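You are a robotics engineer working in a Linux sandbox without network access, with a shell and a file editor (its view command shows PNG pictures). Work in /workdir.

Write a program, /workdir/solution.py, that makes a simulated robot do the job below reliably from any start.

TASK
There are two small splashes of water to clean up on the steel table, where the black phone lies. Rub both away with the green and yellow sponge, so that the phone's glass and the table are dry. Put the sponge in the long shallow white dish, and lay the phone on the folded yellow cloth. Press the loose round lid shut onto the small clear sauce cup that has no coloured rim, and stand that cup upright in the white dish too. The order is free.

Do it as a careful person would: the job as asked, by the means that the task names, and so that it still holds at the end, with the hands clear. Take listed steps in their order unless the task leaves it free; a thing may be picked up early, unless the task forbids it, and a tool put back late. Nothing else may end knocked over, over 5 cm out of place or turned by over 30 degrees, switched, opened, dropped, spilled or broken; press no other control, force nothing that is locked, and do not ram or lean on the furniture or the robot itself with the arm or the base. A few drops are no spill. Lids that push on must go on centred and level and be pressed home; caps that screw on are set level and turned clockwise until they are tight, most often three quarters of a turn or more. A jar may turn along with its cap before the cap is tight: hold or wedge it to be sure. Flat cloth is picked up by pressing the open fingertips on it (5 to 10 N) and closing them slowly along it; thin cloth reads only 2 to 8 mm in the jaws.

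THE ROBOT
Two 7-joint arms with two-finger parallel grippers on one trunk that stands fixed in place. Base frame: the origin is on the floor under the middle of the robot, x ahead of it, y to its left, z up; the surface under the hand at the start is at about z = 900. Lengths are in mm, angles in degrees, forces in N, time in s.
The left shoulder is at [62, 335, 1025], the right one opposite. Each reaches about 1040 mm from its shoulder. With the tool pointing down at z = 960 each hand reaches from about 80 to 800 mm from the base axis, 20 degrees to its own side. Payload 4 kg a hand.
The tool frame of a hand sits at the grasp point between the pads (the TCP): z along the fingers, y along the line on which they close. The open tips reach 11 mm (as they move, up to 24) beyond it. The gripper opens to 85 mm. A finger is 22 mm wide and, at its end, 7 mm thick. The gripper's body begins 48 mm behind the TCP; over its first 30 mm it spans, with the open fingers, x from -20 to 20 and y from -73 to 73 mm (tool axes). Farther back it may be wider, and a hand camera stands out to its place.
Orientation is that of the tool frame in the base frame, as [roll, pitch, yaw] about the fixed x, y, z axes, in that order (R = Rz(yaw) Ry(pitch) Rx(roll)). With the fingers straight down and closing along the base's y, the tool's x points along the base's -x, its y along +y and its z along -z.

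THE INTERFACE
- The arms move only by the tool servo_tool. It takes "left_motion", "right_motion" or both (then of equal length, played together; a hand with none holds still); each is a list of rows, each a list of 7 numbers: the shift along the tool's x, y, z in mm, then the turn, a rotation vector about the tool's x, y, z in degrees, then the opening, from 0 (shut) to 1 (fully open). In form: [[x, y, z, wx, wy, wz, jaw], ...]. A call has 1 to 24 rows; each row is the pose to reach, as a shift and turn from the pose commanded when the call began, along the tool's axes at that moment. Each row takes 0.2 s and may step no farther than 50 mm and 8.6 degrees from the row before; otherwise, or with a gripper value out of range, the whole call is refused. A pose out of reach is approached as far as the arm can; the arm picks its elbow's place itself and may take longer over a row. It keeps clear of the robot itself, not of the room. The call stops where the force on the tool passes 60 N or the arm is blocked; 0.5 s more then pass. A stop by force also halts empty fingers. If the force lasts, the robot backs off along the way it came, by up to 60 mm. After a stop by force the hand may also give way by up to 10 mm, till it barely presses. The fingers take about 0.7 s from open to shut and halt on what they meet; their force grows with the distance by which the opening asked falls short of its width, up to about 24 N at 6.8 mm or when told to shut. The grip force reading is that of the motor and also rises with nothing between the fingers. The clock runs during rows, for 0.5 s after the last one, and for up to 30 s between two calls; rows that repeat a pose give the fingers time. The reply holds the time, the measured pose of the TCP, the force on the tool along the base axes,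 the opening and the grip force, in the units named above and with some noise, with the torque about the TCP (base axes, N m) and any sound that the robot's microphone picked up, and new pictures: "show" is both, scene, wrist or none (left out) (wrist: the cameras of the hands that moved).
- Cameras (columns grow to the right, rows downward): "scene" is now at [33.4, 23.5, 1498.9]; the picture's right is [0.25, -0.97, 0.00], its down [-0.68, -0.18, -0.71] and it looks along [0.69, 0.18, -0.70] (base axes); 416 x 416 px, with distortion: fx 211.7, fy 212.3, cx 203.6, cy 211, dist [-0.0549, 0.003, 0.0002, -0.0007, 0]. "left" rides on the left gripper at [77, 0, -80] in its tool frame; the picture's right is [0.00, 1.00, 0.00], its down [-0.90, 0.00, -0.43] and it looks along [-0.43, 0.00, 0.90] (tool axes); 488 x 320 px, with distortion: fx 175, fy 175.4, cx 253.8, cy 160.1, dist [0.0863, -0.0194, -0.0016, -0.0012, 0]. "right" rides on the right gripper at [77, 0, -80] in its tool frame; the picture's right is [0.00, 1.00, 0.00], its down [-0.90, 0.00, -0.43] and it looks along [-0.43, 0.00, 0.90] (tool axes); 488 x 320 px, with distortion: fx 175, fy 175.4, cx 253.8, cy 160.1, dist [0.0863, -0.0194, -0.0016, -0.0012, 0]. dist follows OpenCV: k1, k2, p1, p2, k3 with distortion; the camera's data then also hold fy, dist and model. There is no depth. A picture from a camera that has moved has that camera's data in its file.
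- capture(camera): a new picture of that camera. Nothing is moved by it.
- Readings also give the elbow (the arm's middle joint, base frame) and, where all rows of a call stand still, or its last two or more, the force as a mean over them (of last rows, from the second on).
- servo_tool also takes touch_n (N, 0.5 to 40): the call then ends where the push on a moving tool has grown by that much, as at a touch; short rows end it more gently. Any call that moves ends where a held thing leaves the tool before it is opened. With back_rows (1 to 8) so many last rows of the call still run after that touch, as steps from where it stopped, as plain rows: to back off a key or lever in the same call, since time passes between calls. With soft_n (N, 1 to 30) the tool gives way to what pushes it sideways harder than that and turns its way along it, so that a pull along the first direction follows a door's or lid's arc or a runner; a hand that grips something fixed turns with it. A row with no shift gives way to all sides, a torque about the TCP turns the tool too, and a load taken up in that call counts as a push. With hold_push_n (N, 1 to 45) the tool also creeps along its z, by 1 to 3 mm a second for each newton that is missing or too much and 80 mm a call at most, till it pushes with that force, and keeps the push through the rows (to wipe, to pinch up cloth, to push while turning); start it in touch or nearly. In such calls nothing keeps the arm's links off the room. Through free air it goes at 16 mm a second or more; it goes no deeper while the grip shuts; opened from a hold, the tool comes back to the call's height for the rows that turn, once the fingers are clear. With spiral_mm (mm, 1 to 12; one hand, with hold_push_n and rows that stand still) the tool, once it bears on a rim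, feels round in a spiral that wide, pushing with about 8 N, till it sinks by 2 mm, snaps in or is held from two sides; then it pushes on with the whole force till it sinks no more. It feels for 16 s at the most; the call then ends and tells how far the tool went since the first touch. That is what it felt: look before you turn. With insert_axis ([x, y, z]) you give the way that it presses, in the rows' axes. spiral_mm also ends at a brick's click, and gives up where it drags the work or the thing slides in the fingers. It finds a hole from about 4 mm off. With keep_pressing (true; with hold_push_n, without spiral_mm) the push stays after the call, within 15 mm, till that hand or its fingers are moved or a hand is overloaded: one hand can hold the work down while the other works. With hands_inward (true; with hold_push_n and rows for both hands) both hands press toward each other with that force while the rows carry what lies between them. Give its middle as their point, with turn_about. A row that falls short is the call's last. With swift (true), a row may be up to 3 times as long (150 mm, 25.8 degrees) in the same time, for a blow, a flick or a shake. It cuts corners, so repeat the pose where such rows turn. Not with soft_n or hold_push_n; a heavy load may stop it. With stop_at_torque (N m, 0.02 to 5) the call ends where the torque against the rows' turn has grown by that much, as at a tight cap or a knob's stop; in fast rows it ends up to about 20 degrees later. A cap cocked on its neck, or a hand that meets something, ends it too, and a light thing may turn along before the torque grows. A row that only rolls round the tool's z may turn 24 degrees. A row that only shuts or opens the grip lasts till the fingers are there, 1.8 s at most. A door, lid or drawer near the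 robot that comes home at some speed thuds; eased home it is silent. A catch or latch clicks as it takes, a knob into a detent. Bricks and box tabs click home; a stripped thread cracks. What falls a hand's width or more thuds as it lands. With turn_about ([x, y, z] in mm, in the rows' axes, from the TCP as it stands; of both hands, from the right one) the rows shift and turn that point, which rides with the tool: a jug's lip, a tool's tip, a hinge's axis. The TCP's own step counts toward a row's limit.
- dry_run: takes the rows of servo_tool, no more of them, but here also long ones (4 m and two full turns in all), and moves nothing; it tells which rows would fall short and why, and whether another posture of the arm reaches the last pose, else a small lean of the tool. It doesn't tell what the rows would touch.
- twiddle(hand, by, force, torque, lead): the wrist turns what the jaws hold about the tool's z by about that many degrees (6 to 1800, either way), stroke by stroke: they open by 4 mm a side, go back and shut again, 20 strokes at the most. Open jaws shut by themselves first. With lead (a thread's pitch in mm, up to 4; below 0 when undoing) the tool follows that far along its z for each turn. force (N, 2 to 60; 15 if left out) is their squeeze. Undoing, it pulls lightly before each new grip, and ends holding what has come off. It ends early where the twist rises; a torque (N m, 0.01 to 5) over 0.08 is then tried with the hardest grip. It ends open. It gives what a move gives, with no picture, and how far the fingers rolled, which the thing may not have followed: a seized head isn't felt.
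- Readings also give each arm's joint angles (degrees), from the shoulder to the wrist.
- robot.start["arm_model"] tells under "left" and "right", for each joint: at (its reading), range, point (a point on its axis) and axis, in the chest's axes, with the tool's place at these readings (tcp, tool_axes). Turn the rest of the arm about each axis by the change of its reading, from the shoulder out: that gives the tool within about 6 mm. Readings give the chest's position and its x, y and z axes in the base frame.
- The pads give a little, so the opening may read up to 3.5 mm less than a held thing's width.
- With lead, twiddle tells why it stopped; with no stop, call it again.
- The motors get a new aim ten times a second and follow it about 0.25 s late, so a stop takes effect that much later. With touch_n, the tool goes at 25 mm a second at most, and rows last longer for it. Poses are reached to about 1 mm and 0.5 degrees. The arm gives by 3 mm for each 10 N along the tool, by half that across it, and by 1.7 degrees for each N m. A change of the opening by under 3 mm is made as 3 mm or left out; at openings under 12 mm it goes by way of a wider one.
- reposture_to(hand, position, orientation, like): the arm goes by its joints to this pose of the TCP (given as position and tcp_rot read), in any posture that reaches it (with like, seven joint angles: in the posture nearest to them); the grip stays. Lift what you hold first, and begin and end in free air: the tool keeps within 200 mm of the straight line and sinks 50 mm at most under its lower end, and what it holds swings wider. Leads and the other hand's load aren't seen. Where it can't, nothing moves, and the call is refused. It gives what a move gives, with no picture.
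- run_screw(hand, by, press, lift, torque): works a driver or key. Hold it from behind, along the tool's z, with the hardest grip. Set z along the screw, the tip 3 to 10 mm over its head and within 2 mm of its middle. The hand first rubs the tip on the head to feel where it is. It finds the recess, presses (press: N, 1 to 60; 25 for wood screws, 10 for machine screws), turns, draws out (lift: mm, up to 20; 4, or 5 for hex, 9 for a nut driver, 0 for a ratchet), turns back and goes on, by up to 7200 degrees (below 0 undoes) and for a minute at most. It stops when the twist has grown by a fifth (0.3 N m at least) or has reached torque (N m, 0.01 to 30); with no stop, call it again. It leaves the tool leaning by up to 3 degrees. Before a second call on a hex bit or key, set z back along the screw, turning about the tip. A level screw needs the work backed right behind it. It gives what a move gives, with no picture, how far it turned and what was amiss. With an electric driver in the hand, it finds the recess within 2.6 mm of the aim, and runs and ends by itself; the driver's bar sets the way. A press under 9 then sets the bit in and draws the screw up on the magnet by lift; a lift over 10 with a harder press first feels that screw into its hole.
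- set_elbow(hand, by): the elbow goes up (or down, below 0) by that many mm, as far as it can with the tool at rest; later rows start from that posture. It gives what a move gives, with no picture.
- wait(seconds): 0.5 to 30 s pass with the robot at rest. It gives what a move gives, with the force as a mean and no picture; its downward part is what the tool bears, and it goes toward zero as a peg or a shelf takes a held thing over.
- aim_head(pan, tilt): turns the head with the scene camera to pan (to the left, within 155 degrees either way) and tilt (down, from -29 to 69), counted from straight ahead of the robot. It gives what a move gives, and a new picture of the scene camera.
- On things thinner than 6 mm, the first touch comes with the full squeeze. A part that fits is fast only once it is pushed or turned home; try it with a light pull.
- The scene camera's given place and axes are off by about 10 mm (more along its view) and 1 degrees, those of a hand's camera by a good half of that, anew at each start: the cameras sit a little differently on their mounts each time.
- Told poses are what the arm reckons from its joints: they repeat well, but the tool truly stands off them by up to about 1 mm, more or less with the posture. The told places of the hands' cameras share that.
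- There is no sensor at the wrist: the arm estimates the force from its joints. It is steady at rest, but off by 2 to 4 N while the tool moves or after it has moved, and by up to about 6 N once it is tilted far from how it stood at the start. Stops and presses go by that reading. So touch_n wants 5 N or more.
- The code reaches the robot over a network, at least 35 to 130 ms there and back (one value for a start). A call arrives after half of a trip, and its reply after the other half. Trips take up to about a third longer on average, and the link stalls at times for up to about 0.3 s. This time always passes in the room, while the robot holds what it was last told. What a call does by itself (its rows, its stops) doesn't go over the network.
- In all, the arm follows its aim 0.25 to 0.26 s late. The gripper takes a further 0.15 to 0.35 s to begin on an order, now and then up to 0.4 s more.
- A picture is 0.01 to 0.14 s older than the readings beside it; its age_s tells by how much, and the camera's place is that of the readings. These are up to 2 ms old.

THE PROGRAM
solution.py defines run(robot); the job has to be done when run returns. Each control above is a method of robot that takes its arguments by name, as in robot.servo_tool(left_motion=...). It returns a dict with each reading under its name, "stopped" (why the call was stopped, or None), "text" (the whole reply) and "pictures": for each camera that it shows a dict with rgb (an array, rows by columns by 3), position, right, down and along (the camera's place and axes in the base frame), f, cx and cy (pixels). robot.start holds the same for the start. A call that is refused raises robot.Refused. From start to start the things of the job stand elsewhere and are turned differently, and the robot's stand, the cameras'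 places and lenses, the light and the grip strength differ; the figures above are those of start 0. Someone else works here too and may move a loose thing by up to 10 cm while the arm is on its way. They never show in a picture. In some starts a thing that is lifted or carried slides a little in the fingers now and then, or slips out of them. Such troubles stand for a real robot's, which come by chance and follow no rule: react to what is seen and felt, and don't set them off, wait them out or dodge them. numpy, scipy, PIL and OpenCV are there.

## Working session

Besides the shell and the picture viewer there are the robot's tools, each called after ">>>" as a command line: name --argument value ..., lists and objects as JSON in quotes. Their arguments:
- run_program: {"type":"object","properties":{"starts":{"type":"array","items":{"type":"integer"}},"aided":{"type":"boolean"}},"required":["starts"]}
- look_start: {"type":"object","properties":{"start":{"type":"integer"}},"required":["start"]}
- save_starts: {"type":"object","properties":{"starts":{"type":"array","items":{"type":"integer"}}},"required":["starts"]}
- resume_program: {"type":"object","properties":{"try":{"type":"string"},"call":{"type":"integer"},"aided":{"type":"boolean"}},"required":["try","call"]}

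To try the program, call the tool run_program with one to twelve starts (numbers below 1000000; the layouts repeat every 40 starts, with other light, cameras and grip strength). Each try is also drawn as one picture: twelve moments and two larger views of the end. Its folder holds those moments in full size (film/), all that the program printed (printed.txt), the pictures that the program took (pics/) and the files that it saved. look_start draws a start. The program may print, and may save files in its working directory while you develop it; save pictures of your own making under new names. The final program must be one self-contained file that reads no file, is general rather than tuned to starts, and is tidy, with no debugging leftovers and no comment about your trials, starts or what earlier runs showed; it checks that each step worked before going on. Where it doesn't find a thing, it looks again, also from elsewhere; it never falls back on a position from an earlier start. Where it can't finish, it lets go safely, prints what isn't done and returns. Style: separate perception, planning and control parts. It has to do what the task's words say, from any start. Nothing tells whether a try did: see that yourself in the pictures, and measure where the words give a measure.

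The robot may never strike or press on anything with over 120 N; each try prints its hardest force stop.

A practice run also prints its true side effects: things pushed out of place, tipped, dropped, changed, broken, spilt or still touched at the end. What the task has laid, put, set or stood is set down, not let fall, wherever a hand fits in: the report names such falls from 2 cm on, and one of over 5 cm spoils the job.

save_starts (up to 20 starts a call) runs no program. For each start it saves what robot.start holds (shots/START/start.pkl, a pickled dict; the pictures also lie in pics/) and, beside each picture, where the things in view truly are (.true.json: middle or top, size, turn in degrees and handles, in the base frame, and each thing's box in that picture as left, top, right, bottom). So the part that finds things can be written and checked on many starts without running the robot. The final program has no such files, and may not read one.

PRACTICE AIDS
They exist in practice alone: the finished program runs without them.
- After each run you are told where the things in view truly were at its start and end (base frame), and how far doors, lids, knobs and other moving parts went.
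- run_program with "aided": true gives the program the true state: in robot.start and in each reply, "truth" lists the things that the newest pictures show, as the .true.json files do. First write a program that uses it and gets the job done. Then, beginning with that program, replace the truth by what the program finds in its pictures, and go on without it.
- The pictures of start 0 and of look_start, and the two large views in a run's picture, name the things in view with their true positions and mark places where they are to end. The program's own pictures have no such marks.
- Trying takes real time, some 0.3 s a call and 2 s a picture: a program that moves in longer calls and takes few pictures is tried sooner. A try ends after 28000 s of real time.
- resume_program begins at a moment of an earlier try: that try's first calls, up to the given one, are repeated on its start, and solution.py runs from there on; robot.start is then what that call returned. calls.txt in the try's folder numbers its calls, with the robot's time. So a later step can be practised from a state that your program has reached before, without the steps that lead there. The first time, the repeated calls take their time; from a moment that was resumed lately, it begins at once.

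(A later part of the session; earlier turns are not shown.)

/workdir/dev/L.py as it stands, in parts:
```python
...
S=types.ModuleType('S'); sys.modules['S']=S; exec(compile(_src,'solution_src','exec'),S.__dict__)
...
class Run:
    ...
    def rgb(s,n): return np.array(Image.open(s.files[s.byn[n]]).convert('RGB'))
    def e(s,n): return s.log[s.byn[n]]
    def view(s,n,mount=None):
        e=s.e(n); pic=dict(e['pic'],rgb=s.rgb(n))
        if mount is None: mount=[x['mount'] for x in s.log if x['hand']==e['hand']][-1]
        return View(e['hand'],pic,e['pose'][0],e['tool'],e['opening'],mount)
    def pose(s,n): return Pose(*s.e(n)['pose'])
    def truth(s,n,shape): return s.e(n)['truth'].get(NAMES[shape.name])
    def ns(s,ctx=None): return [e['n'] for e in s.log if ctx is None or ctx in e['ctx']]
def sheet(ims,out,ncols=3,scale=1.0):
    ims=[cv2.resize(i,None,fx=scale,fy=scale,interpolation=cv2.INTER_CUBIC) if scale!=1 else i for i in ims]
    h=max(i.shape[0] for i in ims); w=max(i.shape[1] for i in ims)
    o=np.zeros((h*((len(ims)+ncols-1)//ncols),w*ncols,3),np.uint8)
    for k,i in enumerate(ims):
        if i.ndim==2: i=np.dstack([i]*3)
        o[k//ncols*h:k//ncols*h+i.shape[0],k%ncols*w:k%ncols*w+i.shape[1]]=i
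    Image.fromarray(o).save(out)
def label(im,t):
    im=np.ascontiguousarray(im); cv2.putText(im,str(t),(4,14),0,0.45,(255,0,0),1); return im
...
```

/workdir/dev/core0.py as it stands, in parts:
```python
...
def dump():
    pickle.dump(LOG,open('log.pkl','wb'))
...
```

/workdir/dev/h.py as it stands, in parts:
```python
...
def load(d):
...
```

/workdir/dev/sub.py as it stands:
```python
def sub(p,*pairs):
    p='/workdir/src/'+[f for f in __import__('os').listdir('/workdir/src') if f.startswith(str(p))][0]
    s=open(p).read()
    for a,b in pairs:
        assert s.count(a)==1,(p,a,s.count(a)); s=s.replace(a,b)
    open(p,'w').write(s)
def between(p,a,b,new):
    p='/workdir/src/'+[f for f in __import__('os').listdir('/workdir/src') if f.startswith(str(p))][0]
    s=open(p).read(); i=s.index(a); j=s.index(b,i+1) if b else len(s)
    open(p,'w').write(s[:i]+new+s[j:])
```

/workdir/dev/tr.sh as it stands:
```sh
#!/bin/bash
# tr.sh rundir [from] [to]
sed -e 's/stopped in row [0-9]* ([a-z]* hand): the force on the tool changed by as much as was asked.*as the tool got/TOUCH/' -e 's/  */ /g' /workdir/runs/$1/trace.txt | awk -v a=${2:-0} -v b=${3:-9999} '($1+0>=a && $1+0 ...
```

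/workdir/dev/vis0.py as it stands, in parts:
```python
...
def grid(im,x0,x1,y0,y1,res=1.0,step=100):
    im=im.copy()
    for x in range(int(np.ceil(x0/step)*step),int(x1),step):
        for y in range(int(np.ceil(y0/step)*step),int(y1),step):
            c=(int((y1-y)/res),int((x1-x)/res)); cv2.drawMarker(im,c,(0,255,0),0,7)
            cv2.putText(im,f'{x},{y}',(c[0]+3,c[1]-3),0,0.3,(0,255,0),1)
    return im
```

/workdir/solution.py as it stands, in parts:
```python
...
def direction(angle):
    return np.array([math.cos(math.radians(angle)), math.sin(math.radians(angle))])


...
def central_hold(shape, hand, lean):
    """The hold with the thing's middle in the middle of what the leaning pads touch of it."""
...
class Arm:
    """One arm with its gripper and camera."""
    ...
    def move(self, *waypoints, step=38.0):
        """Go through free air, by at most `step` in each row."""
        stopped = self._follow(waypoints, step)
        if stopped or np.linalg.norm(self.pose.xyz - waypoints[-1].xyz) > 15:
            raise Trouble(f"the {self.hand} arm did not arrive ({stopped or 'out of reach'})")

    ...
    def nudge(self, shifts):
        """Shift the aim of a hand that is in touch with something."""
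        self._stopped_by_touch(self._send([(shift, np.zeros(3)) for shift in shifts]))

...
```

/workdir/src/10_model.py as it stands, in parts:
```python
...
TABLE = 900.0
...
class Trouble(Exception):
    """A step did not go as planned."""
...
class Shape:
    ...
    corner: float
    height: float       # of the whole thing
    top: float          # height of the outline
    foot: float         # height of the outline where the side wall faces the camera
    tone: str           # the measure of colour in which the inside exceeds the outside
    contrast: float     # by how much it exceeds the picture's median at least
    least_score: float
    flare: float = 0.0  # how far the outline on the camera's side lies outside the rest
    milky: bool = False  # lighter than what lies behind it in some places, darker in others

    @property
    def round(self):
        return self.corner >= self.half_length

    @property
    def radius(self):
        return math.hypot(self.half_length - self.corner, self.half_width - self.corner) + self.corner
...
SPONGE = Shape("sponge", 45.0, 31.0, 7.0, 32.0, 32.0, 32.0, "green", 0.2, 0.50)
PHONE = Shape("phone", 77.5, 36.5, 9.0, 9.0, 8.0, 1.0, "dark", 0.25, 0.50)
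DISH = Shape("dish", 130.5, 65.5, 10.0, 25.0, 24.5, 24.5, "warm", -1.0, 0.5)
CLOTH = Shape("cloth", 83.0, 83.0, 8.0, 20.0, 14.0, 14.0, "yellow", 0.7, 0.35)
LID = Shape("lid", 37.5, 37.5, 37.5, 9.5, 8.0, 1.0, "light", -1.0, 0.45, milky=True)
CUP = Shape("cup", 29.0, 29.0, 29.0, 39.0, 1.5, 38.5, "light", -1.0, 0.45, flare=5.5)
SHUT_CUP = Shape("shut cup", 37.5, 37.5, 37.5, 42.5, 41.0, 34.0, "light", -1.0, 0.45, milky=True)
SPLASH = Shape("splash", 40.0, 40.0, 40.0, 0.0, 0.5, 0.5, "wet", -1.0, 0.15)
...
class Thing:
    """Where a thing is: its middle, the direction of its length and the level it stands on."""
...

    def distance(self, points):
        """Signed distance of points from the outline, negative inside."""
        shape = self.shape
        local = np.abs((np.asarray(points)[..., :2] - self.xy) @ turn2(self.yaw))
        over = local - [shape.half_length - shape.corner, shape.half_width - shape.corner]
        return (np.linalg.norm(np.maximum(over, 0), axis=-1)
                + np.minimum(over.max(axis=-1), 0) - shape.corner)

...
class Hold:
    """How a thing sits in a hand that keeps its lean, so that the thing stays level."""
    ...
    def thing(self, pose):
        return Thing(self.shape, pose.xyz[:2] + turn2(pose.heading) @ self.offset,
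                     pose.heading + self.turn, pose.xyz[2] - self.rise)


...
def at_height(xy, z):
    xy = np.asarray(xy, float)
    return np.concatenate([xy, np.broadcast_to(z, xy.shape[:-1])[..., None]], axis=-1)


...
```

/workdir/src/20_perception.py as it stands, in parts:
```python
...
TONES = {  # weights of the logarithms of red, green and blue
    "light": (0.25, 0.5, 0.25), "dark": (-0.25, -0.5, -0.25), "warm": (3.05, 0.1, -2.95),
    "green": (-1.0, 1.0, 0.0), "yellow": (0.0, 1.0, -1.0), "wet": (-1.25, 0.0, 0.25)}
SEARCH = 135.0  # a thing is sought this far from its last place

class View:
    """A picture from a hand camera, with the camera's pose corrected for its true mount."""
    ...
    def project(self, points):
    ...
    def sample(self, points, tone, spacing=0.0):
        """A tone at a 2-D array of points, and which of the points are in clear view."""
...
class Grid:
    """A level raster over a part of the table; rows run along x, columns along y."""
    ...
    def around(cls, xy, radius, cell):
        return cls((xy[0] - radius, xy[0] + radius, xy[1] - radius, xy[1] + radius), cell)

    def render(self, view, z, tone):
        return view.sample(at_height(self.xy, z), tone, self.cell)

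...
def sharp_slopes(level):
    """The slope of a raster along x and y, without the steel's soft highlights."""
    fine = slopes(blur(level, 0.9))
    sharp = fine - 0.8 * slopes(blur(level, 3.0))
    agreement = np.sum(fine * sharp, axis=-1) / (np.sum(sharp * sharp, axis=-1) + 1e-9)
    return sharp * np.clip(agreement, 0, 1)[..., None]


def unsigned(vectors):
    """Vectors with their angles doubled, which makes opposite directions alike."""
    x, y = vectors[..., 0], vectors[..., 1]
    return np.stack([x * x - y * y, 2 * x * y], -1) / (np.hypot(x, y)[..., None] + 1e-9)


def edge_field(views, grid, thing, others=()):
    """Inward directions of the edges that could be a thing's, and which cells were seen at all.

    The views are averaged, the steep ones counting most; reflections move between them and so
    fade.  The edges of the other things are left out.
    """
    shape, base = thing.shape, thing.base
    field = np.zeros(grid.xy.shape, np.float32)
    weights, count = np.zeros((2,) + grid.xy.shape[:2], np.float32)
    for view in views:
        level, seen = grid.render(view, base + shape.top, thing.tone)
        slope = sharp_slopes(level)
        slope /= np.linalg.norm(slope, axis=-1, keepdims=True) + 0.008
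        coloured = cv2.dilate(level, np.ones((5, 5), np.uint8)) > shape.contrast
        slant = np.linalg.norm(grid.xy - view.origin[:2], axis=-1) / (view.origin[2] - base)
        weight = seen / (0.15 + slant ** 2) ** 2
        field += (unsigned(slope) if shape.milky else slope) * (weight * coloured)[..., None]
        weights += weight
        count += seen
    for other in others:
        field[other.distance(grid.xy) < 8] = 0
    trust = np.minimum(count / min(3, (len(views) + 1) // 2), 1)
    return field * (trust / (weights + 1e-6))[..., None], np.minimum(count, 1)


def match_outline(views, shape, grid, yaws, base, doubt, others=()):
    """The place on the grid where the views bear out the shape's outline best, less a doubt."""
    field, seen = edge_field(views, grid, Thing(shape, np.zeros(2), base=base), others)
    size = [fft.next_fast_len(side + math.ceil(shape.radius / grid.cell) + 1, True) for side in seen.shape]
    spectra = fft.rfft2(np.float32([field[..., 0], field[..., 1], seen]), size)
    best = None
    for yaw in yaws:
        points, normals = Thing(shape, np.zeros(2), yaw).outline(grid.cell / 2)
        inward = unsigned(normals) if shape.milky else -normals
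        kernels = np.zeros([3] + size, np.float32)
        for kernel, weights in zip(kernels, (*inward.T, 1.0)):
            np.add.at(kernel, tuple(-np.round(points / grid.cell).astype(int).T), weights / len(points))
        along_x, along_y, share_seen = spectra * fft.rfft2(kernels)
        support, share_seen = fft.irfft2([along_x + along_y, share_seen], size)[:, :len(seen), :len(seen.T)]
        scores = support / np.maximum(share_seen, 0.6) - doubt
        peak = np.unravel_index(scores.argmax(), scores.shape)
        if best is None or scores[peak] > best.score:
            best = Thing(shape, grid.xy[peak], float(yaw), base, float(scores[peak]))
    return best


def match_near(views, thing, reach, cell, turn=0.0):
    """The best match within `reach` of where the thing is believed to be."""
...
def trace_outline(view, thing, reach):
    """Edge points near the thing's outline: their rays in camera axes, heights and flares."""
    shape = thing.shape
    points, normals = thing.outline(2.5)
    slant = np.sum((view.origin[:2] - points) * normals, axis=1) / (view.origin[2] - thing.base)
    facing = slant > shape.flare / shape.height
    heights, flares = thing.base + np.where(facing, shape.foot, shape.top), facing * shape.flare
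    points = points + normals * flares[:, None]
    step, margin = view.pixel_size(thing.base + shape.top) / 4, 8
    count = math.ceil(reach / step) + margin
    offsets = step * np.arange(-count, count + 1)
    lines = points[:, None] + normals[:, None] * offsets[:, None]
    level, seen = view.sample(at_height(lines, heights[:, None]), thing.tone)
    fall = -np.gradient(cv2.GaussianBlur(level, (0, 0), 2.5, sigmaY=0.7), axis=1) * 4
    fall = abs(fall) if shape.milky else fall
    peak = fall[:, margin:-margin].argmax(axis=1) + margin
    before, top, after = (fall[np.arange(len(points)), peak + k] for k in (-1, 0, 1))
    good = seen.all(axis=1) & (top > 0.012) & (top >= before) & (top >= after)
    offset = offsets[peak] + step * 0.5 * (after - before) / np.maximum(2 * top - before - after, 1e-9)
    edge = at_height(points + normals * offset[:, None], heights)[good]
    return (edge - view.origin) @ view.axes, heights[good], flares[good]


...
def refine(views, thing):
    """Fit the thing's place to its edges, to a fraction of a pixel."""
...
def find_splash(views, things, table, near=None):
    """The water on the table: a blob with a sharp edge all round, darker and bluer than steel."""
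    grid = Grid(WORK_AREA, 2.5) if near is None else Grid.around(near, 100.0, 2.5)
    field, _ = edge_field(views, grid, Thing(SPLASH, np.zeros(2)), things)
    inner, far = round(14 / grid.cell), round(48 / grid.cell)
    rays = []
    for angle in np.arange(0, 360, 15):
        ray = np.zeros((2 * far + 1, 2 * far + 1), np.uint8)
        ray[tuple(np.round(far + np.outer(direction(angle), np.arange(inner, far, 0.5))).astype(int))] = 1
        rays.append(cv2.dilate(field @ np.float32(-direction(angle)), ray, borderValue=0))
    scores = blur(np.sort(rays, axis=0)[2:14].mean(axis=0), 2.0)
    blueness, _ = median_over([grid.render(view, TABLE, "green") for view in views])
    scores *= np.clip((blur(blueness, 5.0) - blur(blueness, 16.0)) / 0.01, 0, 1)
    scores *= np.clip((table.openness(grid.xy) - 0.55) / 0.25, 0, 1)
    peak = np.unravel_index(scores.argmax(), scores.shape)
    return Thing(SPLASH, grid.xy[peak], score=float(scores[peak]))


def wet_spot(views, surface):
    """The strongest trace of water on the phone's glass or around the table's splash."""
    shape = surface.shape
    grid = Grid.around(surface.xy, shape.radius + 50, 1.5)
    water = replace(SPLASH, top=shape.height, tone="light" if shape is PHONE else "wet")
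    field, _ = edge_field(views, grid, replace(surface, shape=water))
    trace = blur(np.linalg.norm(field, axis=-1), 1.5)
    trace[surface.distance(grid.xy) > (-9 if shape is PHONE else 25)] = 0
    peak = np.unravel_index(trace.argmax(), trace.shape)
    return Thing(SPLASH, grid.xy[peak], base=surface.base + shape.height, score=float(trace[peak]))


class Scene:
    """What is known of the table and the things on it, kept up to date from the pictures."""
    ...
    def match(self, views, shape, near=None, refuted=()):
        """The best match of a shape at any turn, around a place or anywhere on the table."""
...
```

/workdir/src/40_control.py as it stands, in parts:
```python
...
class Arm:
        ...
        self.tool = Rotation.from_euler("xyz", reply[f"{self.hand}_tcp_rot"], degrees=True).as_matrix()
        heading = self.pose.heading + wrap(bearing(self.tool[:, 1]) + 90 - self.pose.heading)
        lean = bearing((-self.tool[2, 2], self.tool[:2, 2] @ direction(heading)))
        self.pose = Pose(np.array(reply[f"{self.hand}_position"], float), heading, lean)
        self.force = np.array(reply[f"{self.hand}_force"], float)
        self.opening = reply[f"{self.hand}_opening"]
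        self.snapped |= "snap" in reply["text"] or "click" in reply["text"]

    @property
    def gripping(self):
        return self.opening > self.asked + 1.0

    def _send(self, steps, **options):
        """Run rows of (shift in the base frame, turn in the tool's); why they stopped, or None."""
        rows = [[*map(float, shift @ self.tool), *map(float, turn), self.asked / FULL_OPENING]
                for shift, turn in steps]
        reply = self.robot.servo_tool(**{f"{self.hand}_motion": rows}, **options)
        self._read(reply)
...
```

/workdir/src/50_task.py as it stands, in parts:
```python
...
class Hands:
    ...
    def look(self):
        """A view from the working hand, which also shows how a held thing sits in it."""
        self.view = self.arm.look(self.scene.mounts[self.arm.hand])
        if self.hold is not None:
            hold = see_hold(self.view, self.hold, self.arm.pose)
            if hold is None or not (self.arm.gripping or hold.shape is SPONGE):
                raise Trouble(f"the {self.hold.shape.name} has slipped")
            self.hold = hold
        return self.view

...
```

```bash
cd /workdir; for r in 016_start0 016_start2 016_start11 016_start34; do echo == $r; dev/tr.sh $r 0 95 130 | grep "see_hold\|lower\|!!\|snap\|wet_spot\|find_splash\|has_moved" | cut -c1-125; done; cat > /tmp/a.py <<'EOF'
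import sys; sys.path.insert(0,'/workdir/dev')
from L import *
ims=[]
for name in ('016_start0','016_start2','016_start11','016_start34'):
    r=Run(name); ns=[n for n in r.ns('stow_cup') if r.e(n)['hold']][:3]
    ims+=[label(r.rgb(n),f'{name} {n}')[60:,100:400] for n in ns]
sheet(ims,'/tmp/s.png',6,0.85)
EOF
python /tmp/a.py
```

```text
== 016_start0
 29 60.5 find_splash -> splash [ 560. -155.] yaw 0 base 900.0 s=0.61
 35 68.4 wet_spot -> splash splash [ 554. -182.] yaw 0 base 900.0 s=0.58
 35 68.4 find_splash -> splash [ 565. -150.] yaw 0 base 900.0 s=0.58
 41 74.9 wet_spot -> phone splash [ 756. -188.4] yaw 0 base 909.0 s=0.75
 50 86.3 see_hold -> off [ 0.6 -0.3] turn 0.0 w 77.6 lid [830.2 -19.7] yaw 15 base 935.0 s=1.00 err [-0.8 0.3] z 940.0 tilt 1
 53 90.1 see_hold -> off [ 0.6 -0.5] turn 0.0 w 77.6 lid [596.1 -78.9] yaw 30 base 949.7 s=1.00 err [0.1 0.1] z 954.0 tilt 0
 55 91.8 see_hold -> off [ 0.5 -0.2] turn 0.0 w 77.6 lid [674.2 -33.9] yaw 30 base 947.9 s=1.00 err [-0.8 0.1] z 952.0 tilt 0
 55 91.8 has_moved -> False
 58 96.3 lower -> 2.9
 64 103.3 . r [674.8 -32.2 951.4] F [ 0.8 0.8 14.4] w 77.2 ['heard: snap']
 77 125.2 see_hold -> off [1.1 0.4] turn 0.0 w 77.9 shut cup [677.8 -35.2] yaw -30 base 934.5 s=1.00 err [ 1.8 -1.2] z 972.0 
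 80 130.2 see_hold -> off [-1.2 0.4] turn 0.0 w 77.9 shut cup [490.3 310.2] yaw 12 base 943.6 s=1.00 err [0.3 0.2] z 981.0 ti
 82 131.8 see_hold -> None
 82 131.8 !! Trouble('the shut cup has slipped')
 86 141.5 lower -> 0.8
== 016_start2
 29 62.9 find_splash -> splash [ 562.5 -157.5] yaw 0 base 900.0 s=0.61
 35 71.0 wet_spot -> splash splash [ 567. -117.] yaw 0 base 900.0 s=0.58
 35 71.0 find_splash -> splash [ 565. -152.5] yaw 0 base 900.0 s=0.57
 41 79.0 wet_spot -> phone splash [ 796.6 -166.9] yaw 0 base 909.0 s=0.74
 50 90.2 see_hold -> off [-0.2 0.4] turn 0.0 w 77.5 lid [829.7 -20.5] yaw 15 base 935.2 s=1.00 err [-0.3 -0.5] z 938.0 tilt 1
 53 94.0 see_hold -> off [0.1 0. ] turn 0.0 w 77.5 lid [ 658.4 -139.2] yaw 30 base 948.2 s=1.00 err [-0.6 -0.2] z 952.0 tilt 
 55 96.3 see_hold -> off [-0. 0.4] turn 0.0 w 77.5 lid [704. -61.3] yaw 30 base 949.7 s=1.00 err [-1. -0.3] z 954.0 tilt 0
 55 96.3 has_moved -> False
 58 100.8 lower -> 5.7
 67 117.5 . r [705.2 -58.7 951.7] F [-1.4 -1.5 14.6] w 77.5 ['heard: snap']
 80 141.1 see_hold -> off [-0.7 -0.5] turn 0.0 w 78.0 shut cup [705. -59.9] yaw -30 base 935.4 s=1.00 err [0. 0.1] z 973.0 ti
 83 145.9 see_hold -> off [-0.9 -1.2] turn 0.0 w 78.0 shut cup [499.2 226.3] yaw 0 base 940.7 s=1.00 err [ 0.2 -0.7] z 979.0 
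 85 147.7 see_hold -> None
 85 147.7 !! Trouble('the shut cup has slipped')
 89 158.2 lower -> -0.2
== 016_start11
 29 59.4 find_splash -> splash [ 510. -155.] yaw 0 base 900.0 s=0.61
 35 68.9 wet_spot -> splash splash [ 508.5 -183.5] yaw 0 base 900.0 s=0.58
 35 68.9 find_splash -> splash [ 517.5 -150. ] yaw 0 base 900.0 s=0.57
 41 75.6 wet_spot -> phone splash [ 743.4 -169.3] yaw 0 base 909.0 s=0.78
 50 86.3 see_hold -> off [-0.2 -1.8] turn 0.0 w 77.3 lid [782.3 -21.2] yaw 30 base 934.5 s=1.00 err [ 1.3 -0.2] z 938.0 tilt 
 53 89.7 see_hold -> off [-0.6 -1.7] turn 0.0 w 77.3 lid [ 651.3 -110.4] yaw 30 base 948.9 s=1.00 err [ 0.3 -0.4] z 952.0 til
 55 92.1 see_hold -> off [-0.1 -2. ] turn 0.0 w 77.3 lid [651.5 -18.2] yaw 30 base 949.6 s=1.00 err [ 0.5 -0.2] z 953.0 tilt 
 55 92.1 has_moved -> False
 58 97.2 lower -> 7.0
 66 109.7 . r [650.9 -15.2 951.8] F [-2.2 -2.1 13.9] w 77.3 ['heard: snap']
 79 131.5 see_hold -> off [-0.8 1.2] turn 0.0 w 78.1 shut cup [651.3 -14.5] yaw -45 base 942.4 s=1.00 err [0.3 1.5] z 980.0 t
 81 135.9 see_hold -> None
 81 135.9 !! Trouble('the shut cup has slipped')
 84 143.2 lower -> 0.9
== 016_start34
 31 75.8 find_splash -> splash [ 510. -105.] yaw 0 base 900.0 s=0.57
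 37 85.1 wet_spot -> splash splash [489. -72.] yaw 0 base 900.0 s=0.58
 37 85.1 find_splash -> splash [ 512.5 -102.5] yaw 0 base 900.0 s=0.60
 43 92.1 wet_spot -> phone splash [ 737.4 -122.7] yaw 0 base 909.0 s=0.77
 53 110.5 see_hold -> off [-1.1 0.2] turn 0.0 w 77.5 lid [781. 30.] yaw -30 base 934.8 s=1.00 err [0. 0.] z 939.0 tilt 0
 56 114.5 see_hold -> off [-1.2 0. ] turn 0.0 w 77.5 lid [624.1 63.4] yaw -30 base 947.8 s=1.00 err [ 0.1 -0.6] z 952.0 tilt 
 58 116.9 see_hold -> off [-1.4 0.2] turn 0.0 w 77.5 lid [669.8 -13.2] yaw -30 base 949.1 s=1.00 err [-0.2 -0.2] z 954.0 tilt
 58 116.9 has_moved -> False
 61 122.5 lower -> 2.1
 67 129.9 . l [672.2 -14.8 950.5] F [ 0.5 -1. 13.6] w 77.5 ['heard: snap']
 79 144.2 see_hold -> off [0.8 0.1] turn 0.0 w 77.3 shut cup [671.3 -13.8] yaw -30 base 934.9 s=1.00 err [ 1.3 -0.8] z 974.0 
 82 150.8 see_hold -> None
 82 150.8 !! Trouble('the shut cup has slipped')
 85 160.6 lower -> -0.9
```

View /tmp/s.png

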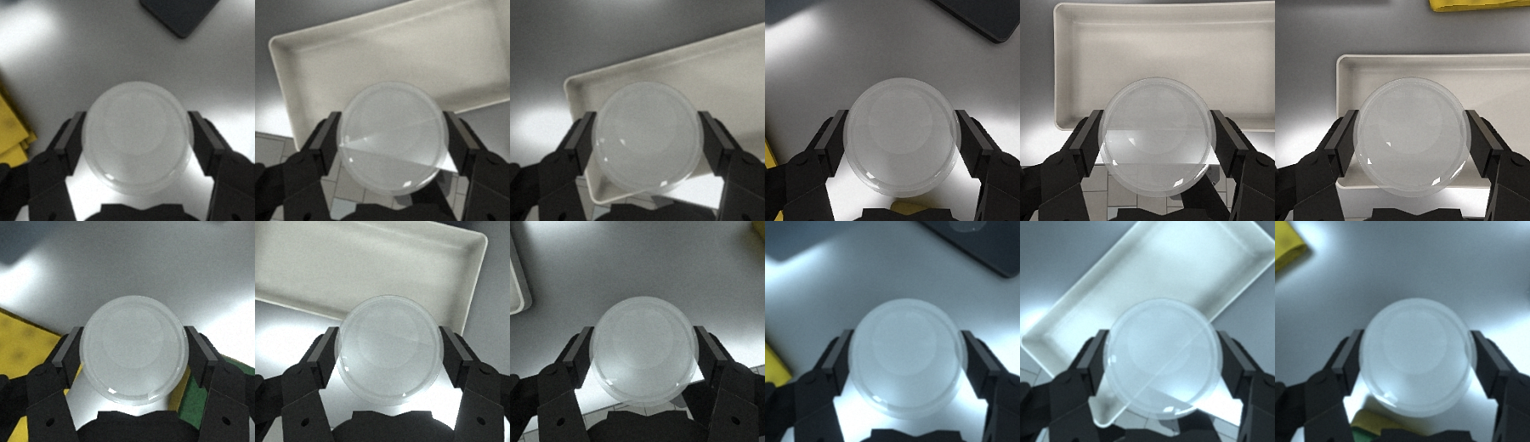

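```bash
cd /workdir; cat > /tmp/e.py <<'EOF'
import sys; sys.path.insert(0,'/workdir/dev')
from sub import *
between(10,'''    @property
    def tone(self):''','    def distance(self','')
sub(10,("# lighter than what lies behind it in some places, darker in others","# lighter, darker or just paler than what lies behind it"))
sub(20,('def edge_field(views, grid, thing, others=()):','def edge_field(views, grid, shape, base, others=()):'),
('''    shape, base = thing.shape, thing.base
    field =''','    field ='),("could be a thing's","could be the shape's"),
('''base + shape.top, thing.tone)
        slope = sharp_slopes(level)
''','''base + shape.top, shape.tone)
        slope = sharp_slopes(level)
        if shape.milky:
            slope = unsigned(slope) + unsigned(sharp_slopes(grid.render(view, base + shape.top, "pale")[0]))
'''),
("field += (unsigned(slope) if shape.milky else slope) * (weight","field += slope * (weight"),
("Thing(shape, np.zeros(2), base=base), others)","shape, base, others)"),
("Thing(SPLASH, np.zeros(2)), things)","SPLASH, TABLE, things)"),("replace(surface, shape=water))","water, surface.base)"),
('''    level, seen = view.sample(at_height(lines, heights[:, None]), thing.tone)
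    fall = -np.gradient(cv2.GaussianBlur(level, (0, 0), 2.5, sigmaY=0.7), axis=1) * 4
    fall = abs(fall) if shape.milky else fall
''','''
    def fall_of(tone):
        level, seen = view.sample(at_height(lines, heights[:, None]), tone)
        return -4 * np.gradient(cv2.GaussianBlur(level, (0, 0), 2.5, sigmaY=0.7), axis=1), seen

    fall, seen = fall_of(shape.tone)
    if shape.milky:
        fall = np.hypot(fall, fall_of("pale")[0])
'''),
('''"warm": (3.05, 0.1, -2.95),
    "green": (-1.0, 1.0, 0.0), "yellow": (0.0, 1.0, -1.0), "wet": (-1.25, 0.0, 0.25)}''','''"warm": (3.05, 0.1, -2.95),
    "pale": (-1.2, 0.0, 1.2), "green": (-1.0, 1.0, 0.0), "yellow": (0.0, 1.0, -1.0),
    "wet": (-1.25, 0.0, 0.25)}'''))
sub(50,('''            if hold is None or not (self.arm.gripping or hold.shape is SPONGE):
                raise Trouble(f"the {self.hold.shape.name} has slipped")
            self.hold = hold
''','''            if not (hold if self.hold.shape is SPONGE else self.arm.gripping):
                raise Trouble(f"the {self.hold.shape.name} has slipped out")
            self.hold = hold or self.hold
'''))
EOF
python /tmp/e.py; cat >> dev/L.py <<'EOF'
SH={s.name:s for s in (SPONGE,PHONE,DISH,CLOTH,LID,CUP,SHUT_CUP,SPLASH)}
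def hold_of(e): h=e['hold']; return h and Hold(SH[h[0]],*h[1:])
def scene_of(e):
    s=Scene(); s.things={SH[k]:Thing(SH[k],*v) for k,v in e['things'].items()}; return s
def pct(x,p=(0,10,50,90,100),d=2): return np.percentile(x,p).round(d).tolist() if len(x) else None
EOF
cat > /tmp/a.py <<'EOF'
import sys; sys.path.insert(0,'/workdir/dev')
from L import *
runs=[Run(n) for n in ('016_start0','016_start2','016_start11','016_start34')]
for k in (0,0.8,1.2,2.0):
    S.TONES['pale']=(-k,0,k); Z={};E={}
    def add(key,t,r,n): Z.setdefault(key,[]).append(t.score); E.setdefault(key,[]).append(np.linalg.norm(t.xy-r.truth(n,t.shape)['centre'][:2]))
    for r in runs:
        for n in [n for n in r.ns() if r.e(n)['hold'] and r.e(n)['hold'][0] in('lid','shut cup')][:9]:
            v=r.view(n); h=hold_of(r.e(n)); add(h.shape.name,refine([v],match_near([v],h.thing(r.pose(n)),25.,1.5,12.)),r,n)
        for n in r.ns('check'):
            v=r.view(n); sc=scene_of(r.e(n))
            if np.linalg.norm(v.origin[:2]-sc[SHUT_CUP].xy)<140: add('indish',sc.match([v],SHUT_CUP,sc[SHUT_CUP].xy),r,n)
        ns=r.ns()[:10]; V=[r.view(n) for n in ns]; sc=scene_of(r.e(r.ns()[10])); add('survey',sc.match(V,LID),r,r.ns()[12])
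    print(k,*[f"\n   {key} n={len(Z[key])} score {pct(Z[key],(0,20,50))} err {pct(E[key],(50,90,100),1)}" for key in Z])
EOF
time python /tmp/a.py
```

```text
0 
   lid n=12 score [0.64, 0.65, 0.67] err [0.6, 1.1, 1.3] 
   shut cup n=24 score [0.37, 0.42, 0.49] err [1.4, 2.0, 2.4] 
   survey n=4 score [0.84, 0.84, 0.85] err [2.1, 2.8, 2.8] 
   indish n=6 score [0.4, 0.41, 0.48] err [1.7, 4.8, 6.1]
0.8 
   lid n=12 score [0.66, 0.67, 0.7] err [0.6, 1.1, 1.3] 
   shut cup n=24 score [0.5, 0.55, 0.57] err [1.3, 1.7, 2.2] 
   survey n=4 score [0.84, 0.85, 0.86] err [2.1, 2.8, 2.8] 
   indish n=6 score [0.62, 0.62, 0.66] err [1.3, 1.7, 1.7]
1.2 
   lid n=12 score [0.67, 0.68, 0.71] err [0.6, 1.1, 1.3] 
   shut cup n=24 score [0.53, 0.58, 0.62] err [1.3, 1.7, 2.2] 
   survey n=4 score [0.84, 0.85, 0.86] err [2.1, 2.8, 2.8] 
   indish n=6 score [0.68, 0.69, 0.71] err [1.3, 1.7, 1.7]
2.0 
   lid n=12 score [0.68, 0.69, 0.72] err [0.6, 1.1, 1.3] 
   shut cup n=24 score [0.56, 0.64, 0.67] err [0.9, 1.6, 1.6] 
   survey n=4 score [0.85, 0.85, 0.86] err [2.1, 2.8, 2.8] 
   indish n=6 score [0.76, 0.77, 0.78] err [1.6, 1.8, 1.8]
real	0m30.765s
user	0m29.876s
sys	0m1.072s
```

```bash
cd /workdir; sed -i 's/"pale": (-1.2, 0.0, 1.2)/"pale": (-2.0, 0.0, 2.0)/' src/20_perception.py; cat > /tmp/a.py <<'EOF'
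import sys; sys.path.insert(0,'/workdir/dev')
from L import *
ims=[]
for name in ('016_start2','016_start34'):
    r=Run(name)
    cs=r.ns('confirm_splash')[:3]; wp=r.ns('wetphone'); cd=r.ns('check_dry')
    sc=scene_of(r.e(cd[0]))
    for ns,sh in ((cs,SPLASH),(cd[:3],SPLASH),(wp,PHONE),(cd[3:6],PHONE)):
        g=Grid.around(sc[sh].xy,90,1.0)
        for n in ns:
            v=r.view(n); u,w=v.project(at_height(g.xy,900+sh.height)); im=cv2.remap(r.rgb(n),u,w,cv2.INTER_CUBIC)
            if sh is PHONE: im=np.uint8(np.clip(im*2.2,0,255))
            ims.append(im[::-1,::-1])
sheet(ims,'/tmp/s.png',6,1.35)
EOF
python /tmp/a.py
```

```text
(no output)
```

View /tmp/s.png

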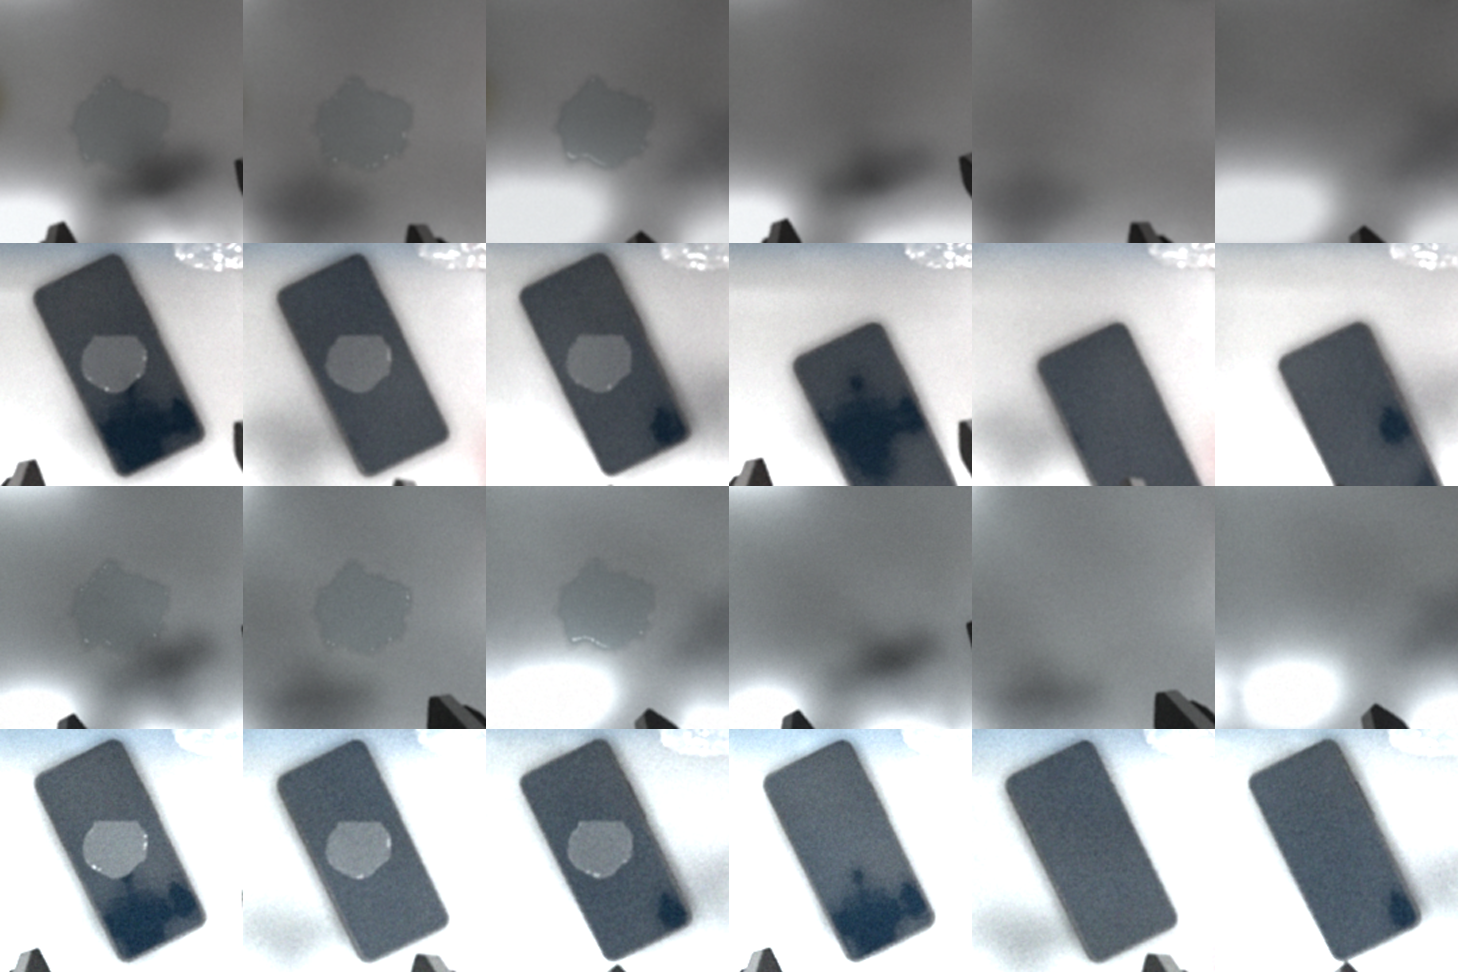

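```bash
cd /workdir; grep -n "rub_phone" runs/016_start2/trace.txt; dev/tr.sh 016_start2 150 200 120 | grep -v "see_hold\|moved sponge" | sed -n '/rub_phone/,/rub_table/p'
```

```text
138:146  253.5    rub_phone
```

```bash
cd /workdir; dev/tr.sh 016_start2 146 176 120 | grep -v "see_hold\|moved sponge" ; echo;  dev/tr.sh 016_start34 0 900 120 | grep -v "see_hold\|moved sponge" | sed -n '/rub_phone/,/rub_table/p' | grep " \. \|lower\|moved mob"
```

```text
146 253.5 rub_phone
146 253.5 bring phone 
148 256.3 match -> phone [ 801.6 -196. ] yaw 26 base 900.0 s=0.94 err [ 1.6 -2. ] z 904.0 tilt 0
150 258.7 match -> phone [ 801.2 -194.2] yaw 26 base 900.0 s=0.33 err [ 1.2 -0.2] z 904.0 tilt 0
150 258.7 has_moved -> False
151 259.7 rub sponge [ 801.6 -196. ] yaw 15 base 909.0 s=1.00 err [3.6 0. ] z 944.0 tilt None 
152 261.1 . r [ 790.6 -198.8 953.6] F [ 0.4 -0.2 0.6] w 45.3 
153 264.0 . r [ 790.7 -199.6 947.5] F [1.2 0.2 3.3] w 44.9 TOUCH 
153 264.0 lower -> 3.7
154 266.1 . r [ 790.9 -198.7 950.6] F [-0.1 -1. 2.3] w 43.2 
155 271.4 . r [ 790.7 -198.6 950.2] F [1.3 0.3 1.2] w 45.5 
156 276.8 . r [ 791.6 -198.6 950.5] F [0.5 0.3 0.8] w 45.5 
157 277.9 . r [ 791.1 -199.4 969.3] F [-0.1 0. 0.5] w 45.5 
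158 277.9 bring phone 
160 279.9 match -> phone [ 801.2 -195.6] yaw 26 base 900.0 s=0.94 err [ 1.2 -1.6] z 904.0 tilt 0
162 282.2 match -> phone [ 801.5 -194.4] yaw 25 base 900.0 s=0.32 err [ 1.5 -0.4] z 904.0 tilt 0
162 282.2 has_moved -> False
163 283.2 rub sponge [ 801.2 -195.6] yaw 15 base 909.0 s=1.00 err [ 3.2 -0.6] z 944.0 tilt None 
164 284.6 . r [ 789.8 -197.8 953.5] F [0.1 0.4 2.3] w 45.5 
165 288.4 . r [ 790. -198.4 946.1] F [0.2 0. 4.8] w 45.3 TOUCH 
165 288.4 lower -> 2.3
166 289.2 . r [ 789.5 -198.5 947.5] F [ 0.5 -0.1 3.9] w 44.9 
167 294.6 truth moved mobile phone [800.0, -194.0, 904.0] -> [770.0, -206.0, 904.0] 0
167 294.6 . r [ 790.6 -199. 947.8] F [ 3. -1.1 3.5] w 44.9 
168 300.0 truth moved mobile phone [770.0, -206.0, 904.0] -> [748.0, -217.0, 904.0] 0
168 300.0 . r [ 790.5 -198.8 947.8] F [2.2 0.3 4.2] w 44.9 
169 301.7 . r [ 790. -198.4 967.8] F [1.1 0.5 0.3] w 46.7 
170 301.7 rub_table
171 304.4 rub sponge [ 565. -152.5] yaw 15 base 900.0 s=1.00 err [ 1. -1.5] z 944.0 tilt None 
172 306.2 . r [ 556.7 -154.9 944.4] F [-0.6 1. 1.4] w 44.4 
173 309.0 . r [ 556.3 -155.1 937.5] F [-0.1 -0.5 4. ] w 44.9 TOUCH 
173 309.0 lower -> 2.7
174 310.6 . r [ 556.2 -154.9 937.5] F [-0.2 -0.4 4.5] w 45.3 
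175 316.1 . r [ 556.6 -155.3 937.8] F [ 2. -1. 4.3] w 44.9 
176 321.5 . r [ 556.6 -155.7 937.8] F [ 2.6 -2.4 4.1] w 44.9 

441 779.1 . l [ 742.3 -140.2 952.2] F [-1. -0.9 3.3] w 45.6 
442 782.8 . l [ 741.9 -139.9 945.1] F [-1.9 -0.4 5.2] w 45.6 TOUCH 
442 782.8 lower -> 1.5
443 783.6 . l [ 741.8 -140. 947.1] F [-1.8 -1. 2.9] w 45.6 
444 789.1 . l [ 742.9 -139.4 947.3] F [-1. -0.9 2.7] w 45.6 
445 794.5 . l [ 742.8 -139.6 947.7] F [-0.1 0.4 2.1] w 45.6 
446 795.7 . l [ 741.9 -140.8 969.1] F [-1.9 -1.1 -0.8] w 45.6 
453 802.6 . l [ 742. -138.9 953. ] F [-1.9 -0.3 1.1] w 45.6 
454 805.8 . l [ 742.4 -138.6 945.9] F [-2.5 1. 2.8] w 45.6 TOUCH 
454 805.8 lower -> 2.3
455 806.6 . l [ 741.7 -138.3 947. ] F [-1. 0.7 1.9] w 45.6 
456 812.0 . l [ 742.1 -137.5 946.8] F [0.2 0.1 3.6] w 45.6 
457 817.5 . l [ 742.1 -137.4 947.4] F [0.2 0.5 3.3] w 45.6 
458 818.7 . l [ 742.2 -137.9 969.2] F [-2. -0.8 -1.6] w 45.6 
```

```bash
cd /workdir; cat > /tmp/a.py <<'EOF'
import sys; sys.path.insert(0,'/workdir/dev')
from L import *
ims=[]
for name in ('016_start2','016_start34'):
    r=Run(name)
    for n in r.ns('rub_phone'):
        e=r.e(n); sc=scene_of(e)
        if e['ctx'][-1]!='bring': continue
        v=r.view(n); g=Grid.around(sc[PHONE].xy,85,0.7)
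        if np.linalg.norm(v.tcp[:2]-sc[PHONE].xy)<30: continue
        u,w=v.project(at_height(g.xy,909)); im=cv2.remap(r.rgb(n),u,w,cv2.INTER_CUBIC)
        ims.append(label(np.uint8(np.clip(im*3.,0,255))[::-1,::-1],n))
sheet(ims,'/tmp/s.png',4,1.2)
EOF
python /tmp/a.py
```

```text
(no output)
```

View /tmp/s.png

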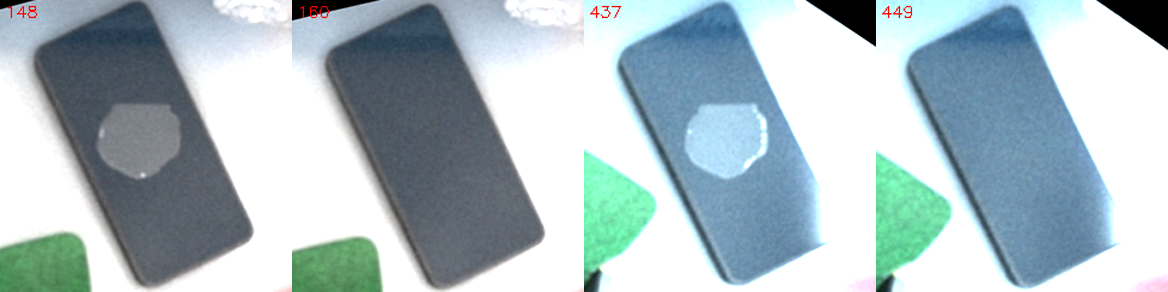

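```bash
cd /workdir; cat > /tmp/a.py <<'EOF'
import sys; sys.path.insert(0,'/workdir/dev')
from L import *
r=Run('016_start2'); e=r.e(146); print(e['hold'],e['things'],e['mount'])
EOF
python /tmp/a.py; cat > dev/x2.py <<'EOF'
import pickle
def run(robot):
    arm=Arm(robot,'right'); arm.asked=44.0; out=[]
    lean=arm.pose.lean; hold=replace(central_hold(SPONGE,'right',lean),offset=np.array([9.,0]))
    def go(xy,base,**k): arm.move(hold.pose(Thing(SPONGE,np.array(xy,float),15.,base)),**k)
    def looks(tag,xy):
        for s in ((-100,0),(-70,70),(-70,-70)):
            go(np.array(xy)+s,985); p=robot.capture(camera='right')['pictures']['right']; out.append((tag,p,arm.pose.xyz,arm.tool,arm.opening))
    go(hold.thing(arm.pose).xy,960)
    for name,xy,z in (('table',(565,-152),900),('phone',(800,-194),909)):
        looks(name+' wet',xy)
        for tag,shift,stroke in (('dab',(0,35),0),('dab2',(0,0),0),('r5',(0,0),5),('r15',(0,0),15),('r30',(0,0),30)):
            c=np.array(xy)+shift; go(c,950); go(c,z+14,step=10); go(c,z+6,step=3)
            if stroke: arm.nudge([at_height(s*stroke*direction(20),0) for s in (.5,1,.5,0,-.5,-1,-.5,0)])
            go(c,950,step=10); looks(name+' '+tag,xy)
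    pickle.dump(out,open('w.pkl','wb'))
EOF
cat src/[1-4]*.py dev/x2.py > solution.py
```

```text
('sponge', 'right', 26.0, array([6.2, 0. ]), np.float64(34.80716938978217), 0.0) {'splash': (array([ 565. , -152.5]), 0.0, 900.0), 'cloth': (array([749.3, 156.9]), np.float64(-1.703211835610116), np.float64(900.0)), 'dish': (array([551.2, 198.4]), np.float64(89.9942877881315), np.float64(900.0)), 'phone': (array([ 800.6, -196.2]), np.float64(25.78444558509749), np.float64(900.0)), 'shut cup': (array([551.5, 257.1]), np.float64(1.1607129372240892e-05), np.float64(904.0))} [  3.6  -6.  -14.1  -0.7   0.4  -0. ]
```

>>> resume_program --try "016_start2" --call 146

```text
start 2: the program ran to its end; ended at 384 s after 119 calls; force stops 0; side effects: sponge is still touched; picture: runs/017_start2/film.png
truly, at the start (base frame, mm): sponge middle [569.0, 0.0, 916.0]; ladle rest top [550.0, 200.0, 904.0], turned 0.0 degrees; sauce cup middle [703.0, -61.0, 920.0], turned -64.0 degrees; ladle rest middle [550.0, 200.0, 912.0], turned 0.0 degrees; mobile phone middle [800.0, -194.0, 904.0], turned -64.0 degrees; folded cleaning cloth middle [749.0, 156.0, 910.0], turned 1.0 degrees; lid side flap middle [640.0, -332.0, 933.0], turned to 15.7 degrees (shut 104.0, open 0.0); box lid middle [615.0, -444.0, 916.0], turned to 7.8 degrees (shut 98.0, open 0.0); fried-chicken box middle [699.0, -465.0, 987.0], turned 80.0 degrees; box lid middle [638.0, -492.0, 916.0], turned to 9.8 degrees (shut 98.0, open 0.0)
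truly, at the end (base frame, mm): sponge middle [731.0, -264.0, 996.0]; ladle rest top [550.0, 200.0, 904.0], turned 0.0 degrees; sauce cup middle [550.0, 258.0, 924.0], turned -34.0 degrees; ladle rest middle [550.0, 200.0, 912.0], turned 0.0 degrees; mobile phone middle [800.0, -194.0, 904.0], turned -64.0 degrees; folded cleaning cloth middle [749.0, 156.0, 910.0], turned 1.0 degrees; lid side flap middle [640.0, -332.0, 933.0], turned to 15.7 degrees (shut 104.0, open 0.0); lid side flap middle [710.0, -401.0, 930.0], turned to 0.0 degrees (shut 104.0, open 0.0); lid side flap middle [845.0, -413.0, 964.0], turned to 1.9 degrees (shut 104.0, open 0.0); crumpled wrapper middle [892.0, -275.0, 911.0], turned -90.0 degrees; fried-chicken box middle [699.0, -465.0, 987.0], turned 80.0 degrees; box lid middle [615.0, -444.0, 916.0], turned to 7.8 degrees (shut 98.0, open 0.0); box lid middle [760.0, -487.0, 935.0], turned to 1.5 degrees (shut 98.0, open 0.0); sauce sachet middle [926.0, -403.0, 959.0], turned -15.0 degrees; sauce sachet middle [928.0, -392.0, 934.0], turned 1.0 degrees; sauce sachet middle [969.0, -366.0, 973.0], turned -24.0 degrees
truly, parts that move: lid side flap turns from 104 (shut) to 0 (open) degrees: 15.7 at the start, 15.7 to 15.7 on the way, 15.7 at the end; box lid turns from 98 (shut) to 0 (open) degrees: 7.8 at the start, 7.8 to 7.8 on the way, 7.8 at the end; box lid turns from 98 (shut) to 0 (open) degrees: 9.8 at the start, 9.8 to 9.8 on the way, 9.8 at the end; box lid turns from 98 (shut) to 0 (open) degrees: 98.4 at the start, 98.4 to 98.4 on the way, 98.4 at the end; lid side flap turns from 104 (shut) to 0 (open) degrees: 15.7 at the start, 15.7 to 15.7 on the way, 15.7 at the end; lid side flap turns from 104 (shut) to 0 (open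) degrees: 1.3 at the start, 1.3 to 1.3 on the way, 1.3 at the end; lid side flap turns from 104 (shut) to 0 (open) degrees: 3.6 at the start, 3.6 to 3.6 on the way, 3.6 at the end; corner tab turns from 88 (shut) to 0 (open) degrees: 0 at the start, 0 to 0 on the way, 0 at the end
```

```bash
cd /workdir; cat > /tmp/a.py <<'EOF'
import sys; sys.path.insert(0,'/workdir/dev')
from L import *
W=pickle.load(open('runs/017_start2/w.pkl','rb')); ims=[]
for k in (0,1):
  for j in (0,1):
    for tag,p,xyz,tool,op in W[18*k+j:18*k+18:3]:
        v=View('right',p,xyz,tool,op,np.array([3.6,-6,-14.1,-.7,.4,0])); g=Grid.around(((565,-152),(800,-194))[k],70,0.6)
        u,w=v.project(at_height(g.xy,900+9*k)); im=cv2.remap(np.array(p['rgb']),u,w,cv2.INTER_CUBIC).astype(float)
        ims.append(label(np.uint8(np.clip(im*3 if k else (im-np.median(im))*3+128,0,255))[::-1,::-1],tag))
sheet(ims,'/tmp/s.png',6)
EOF
python /tmp/a.py
```

```text
(no output)
```

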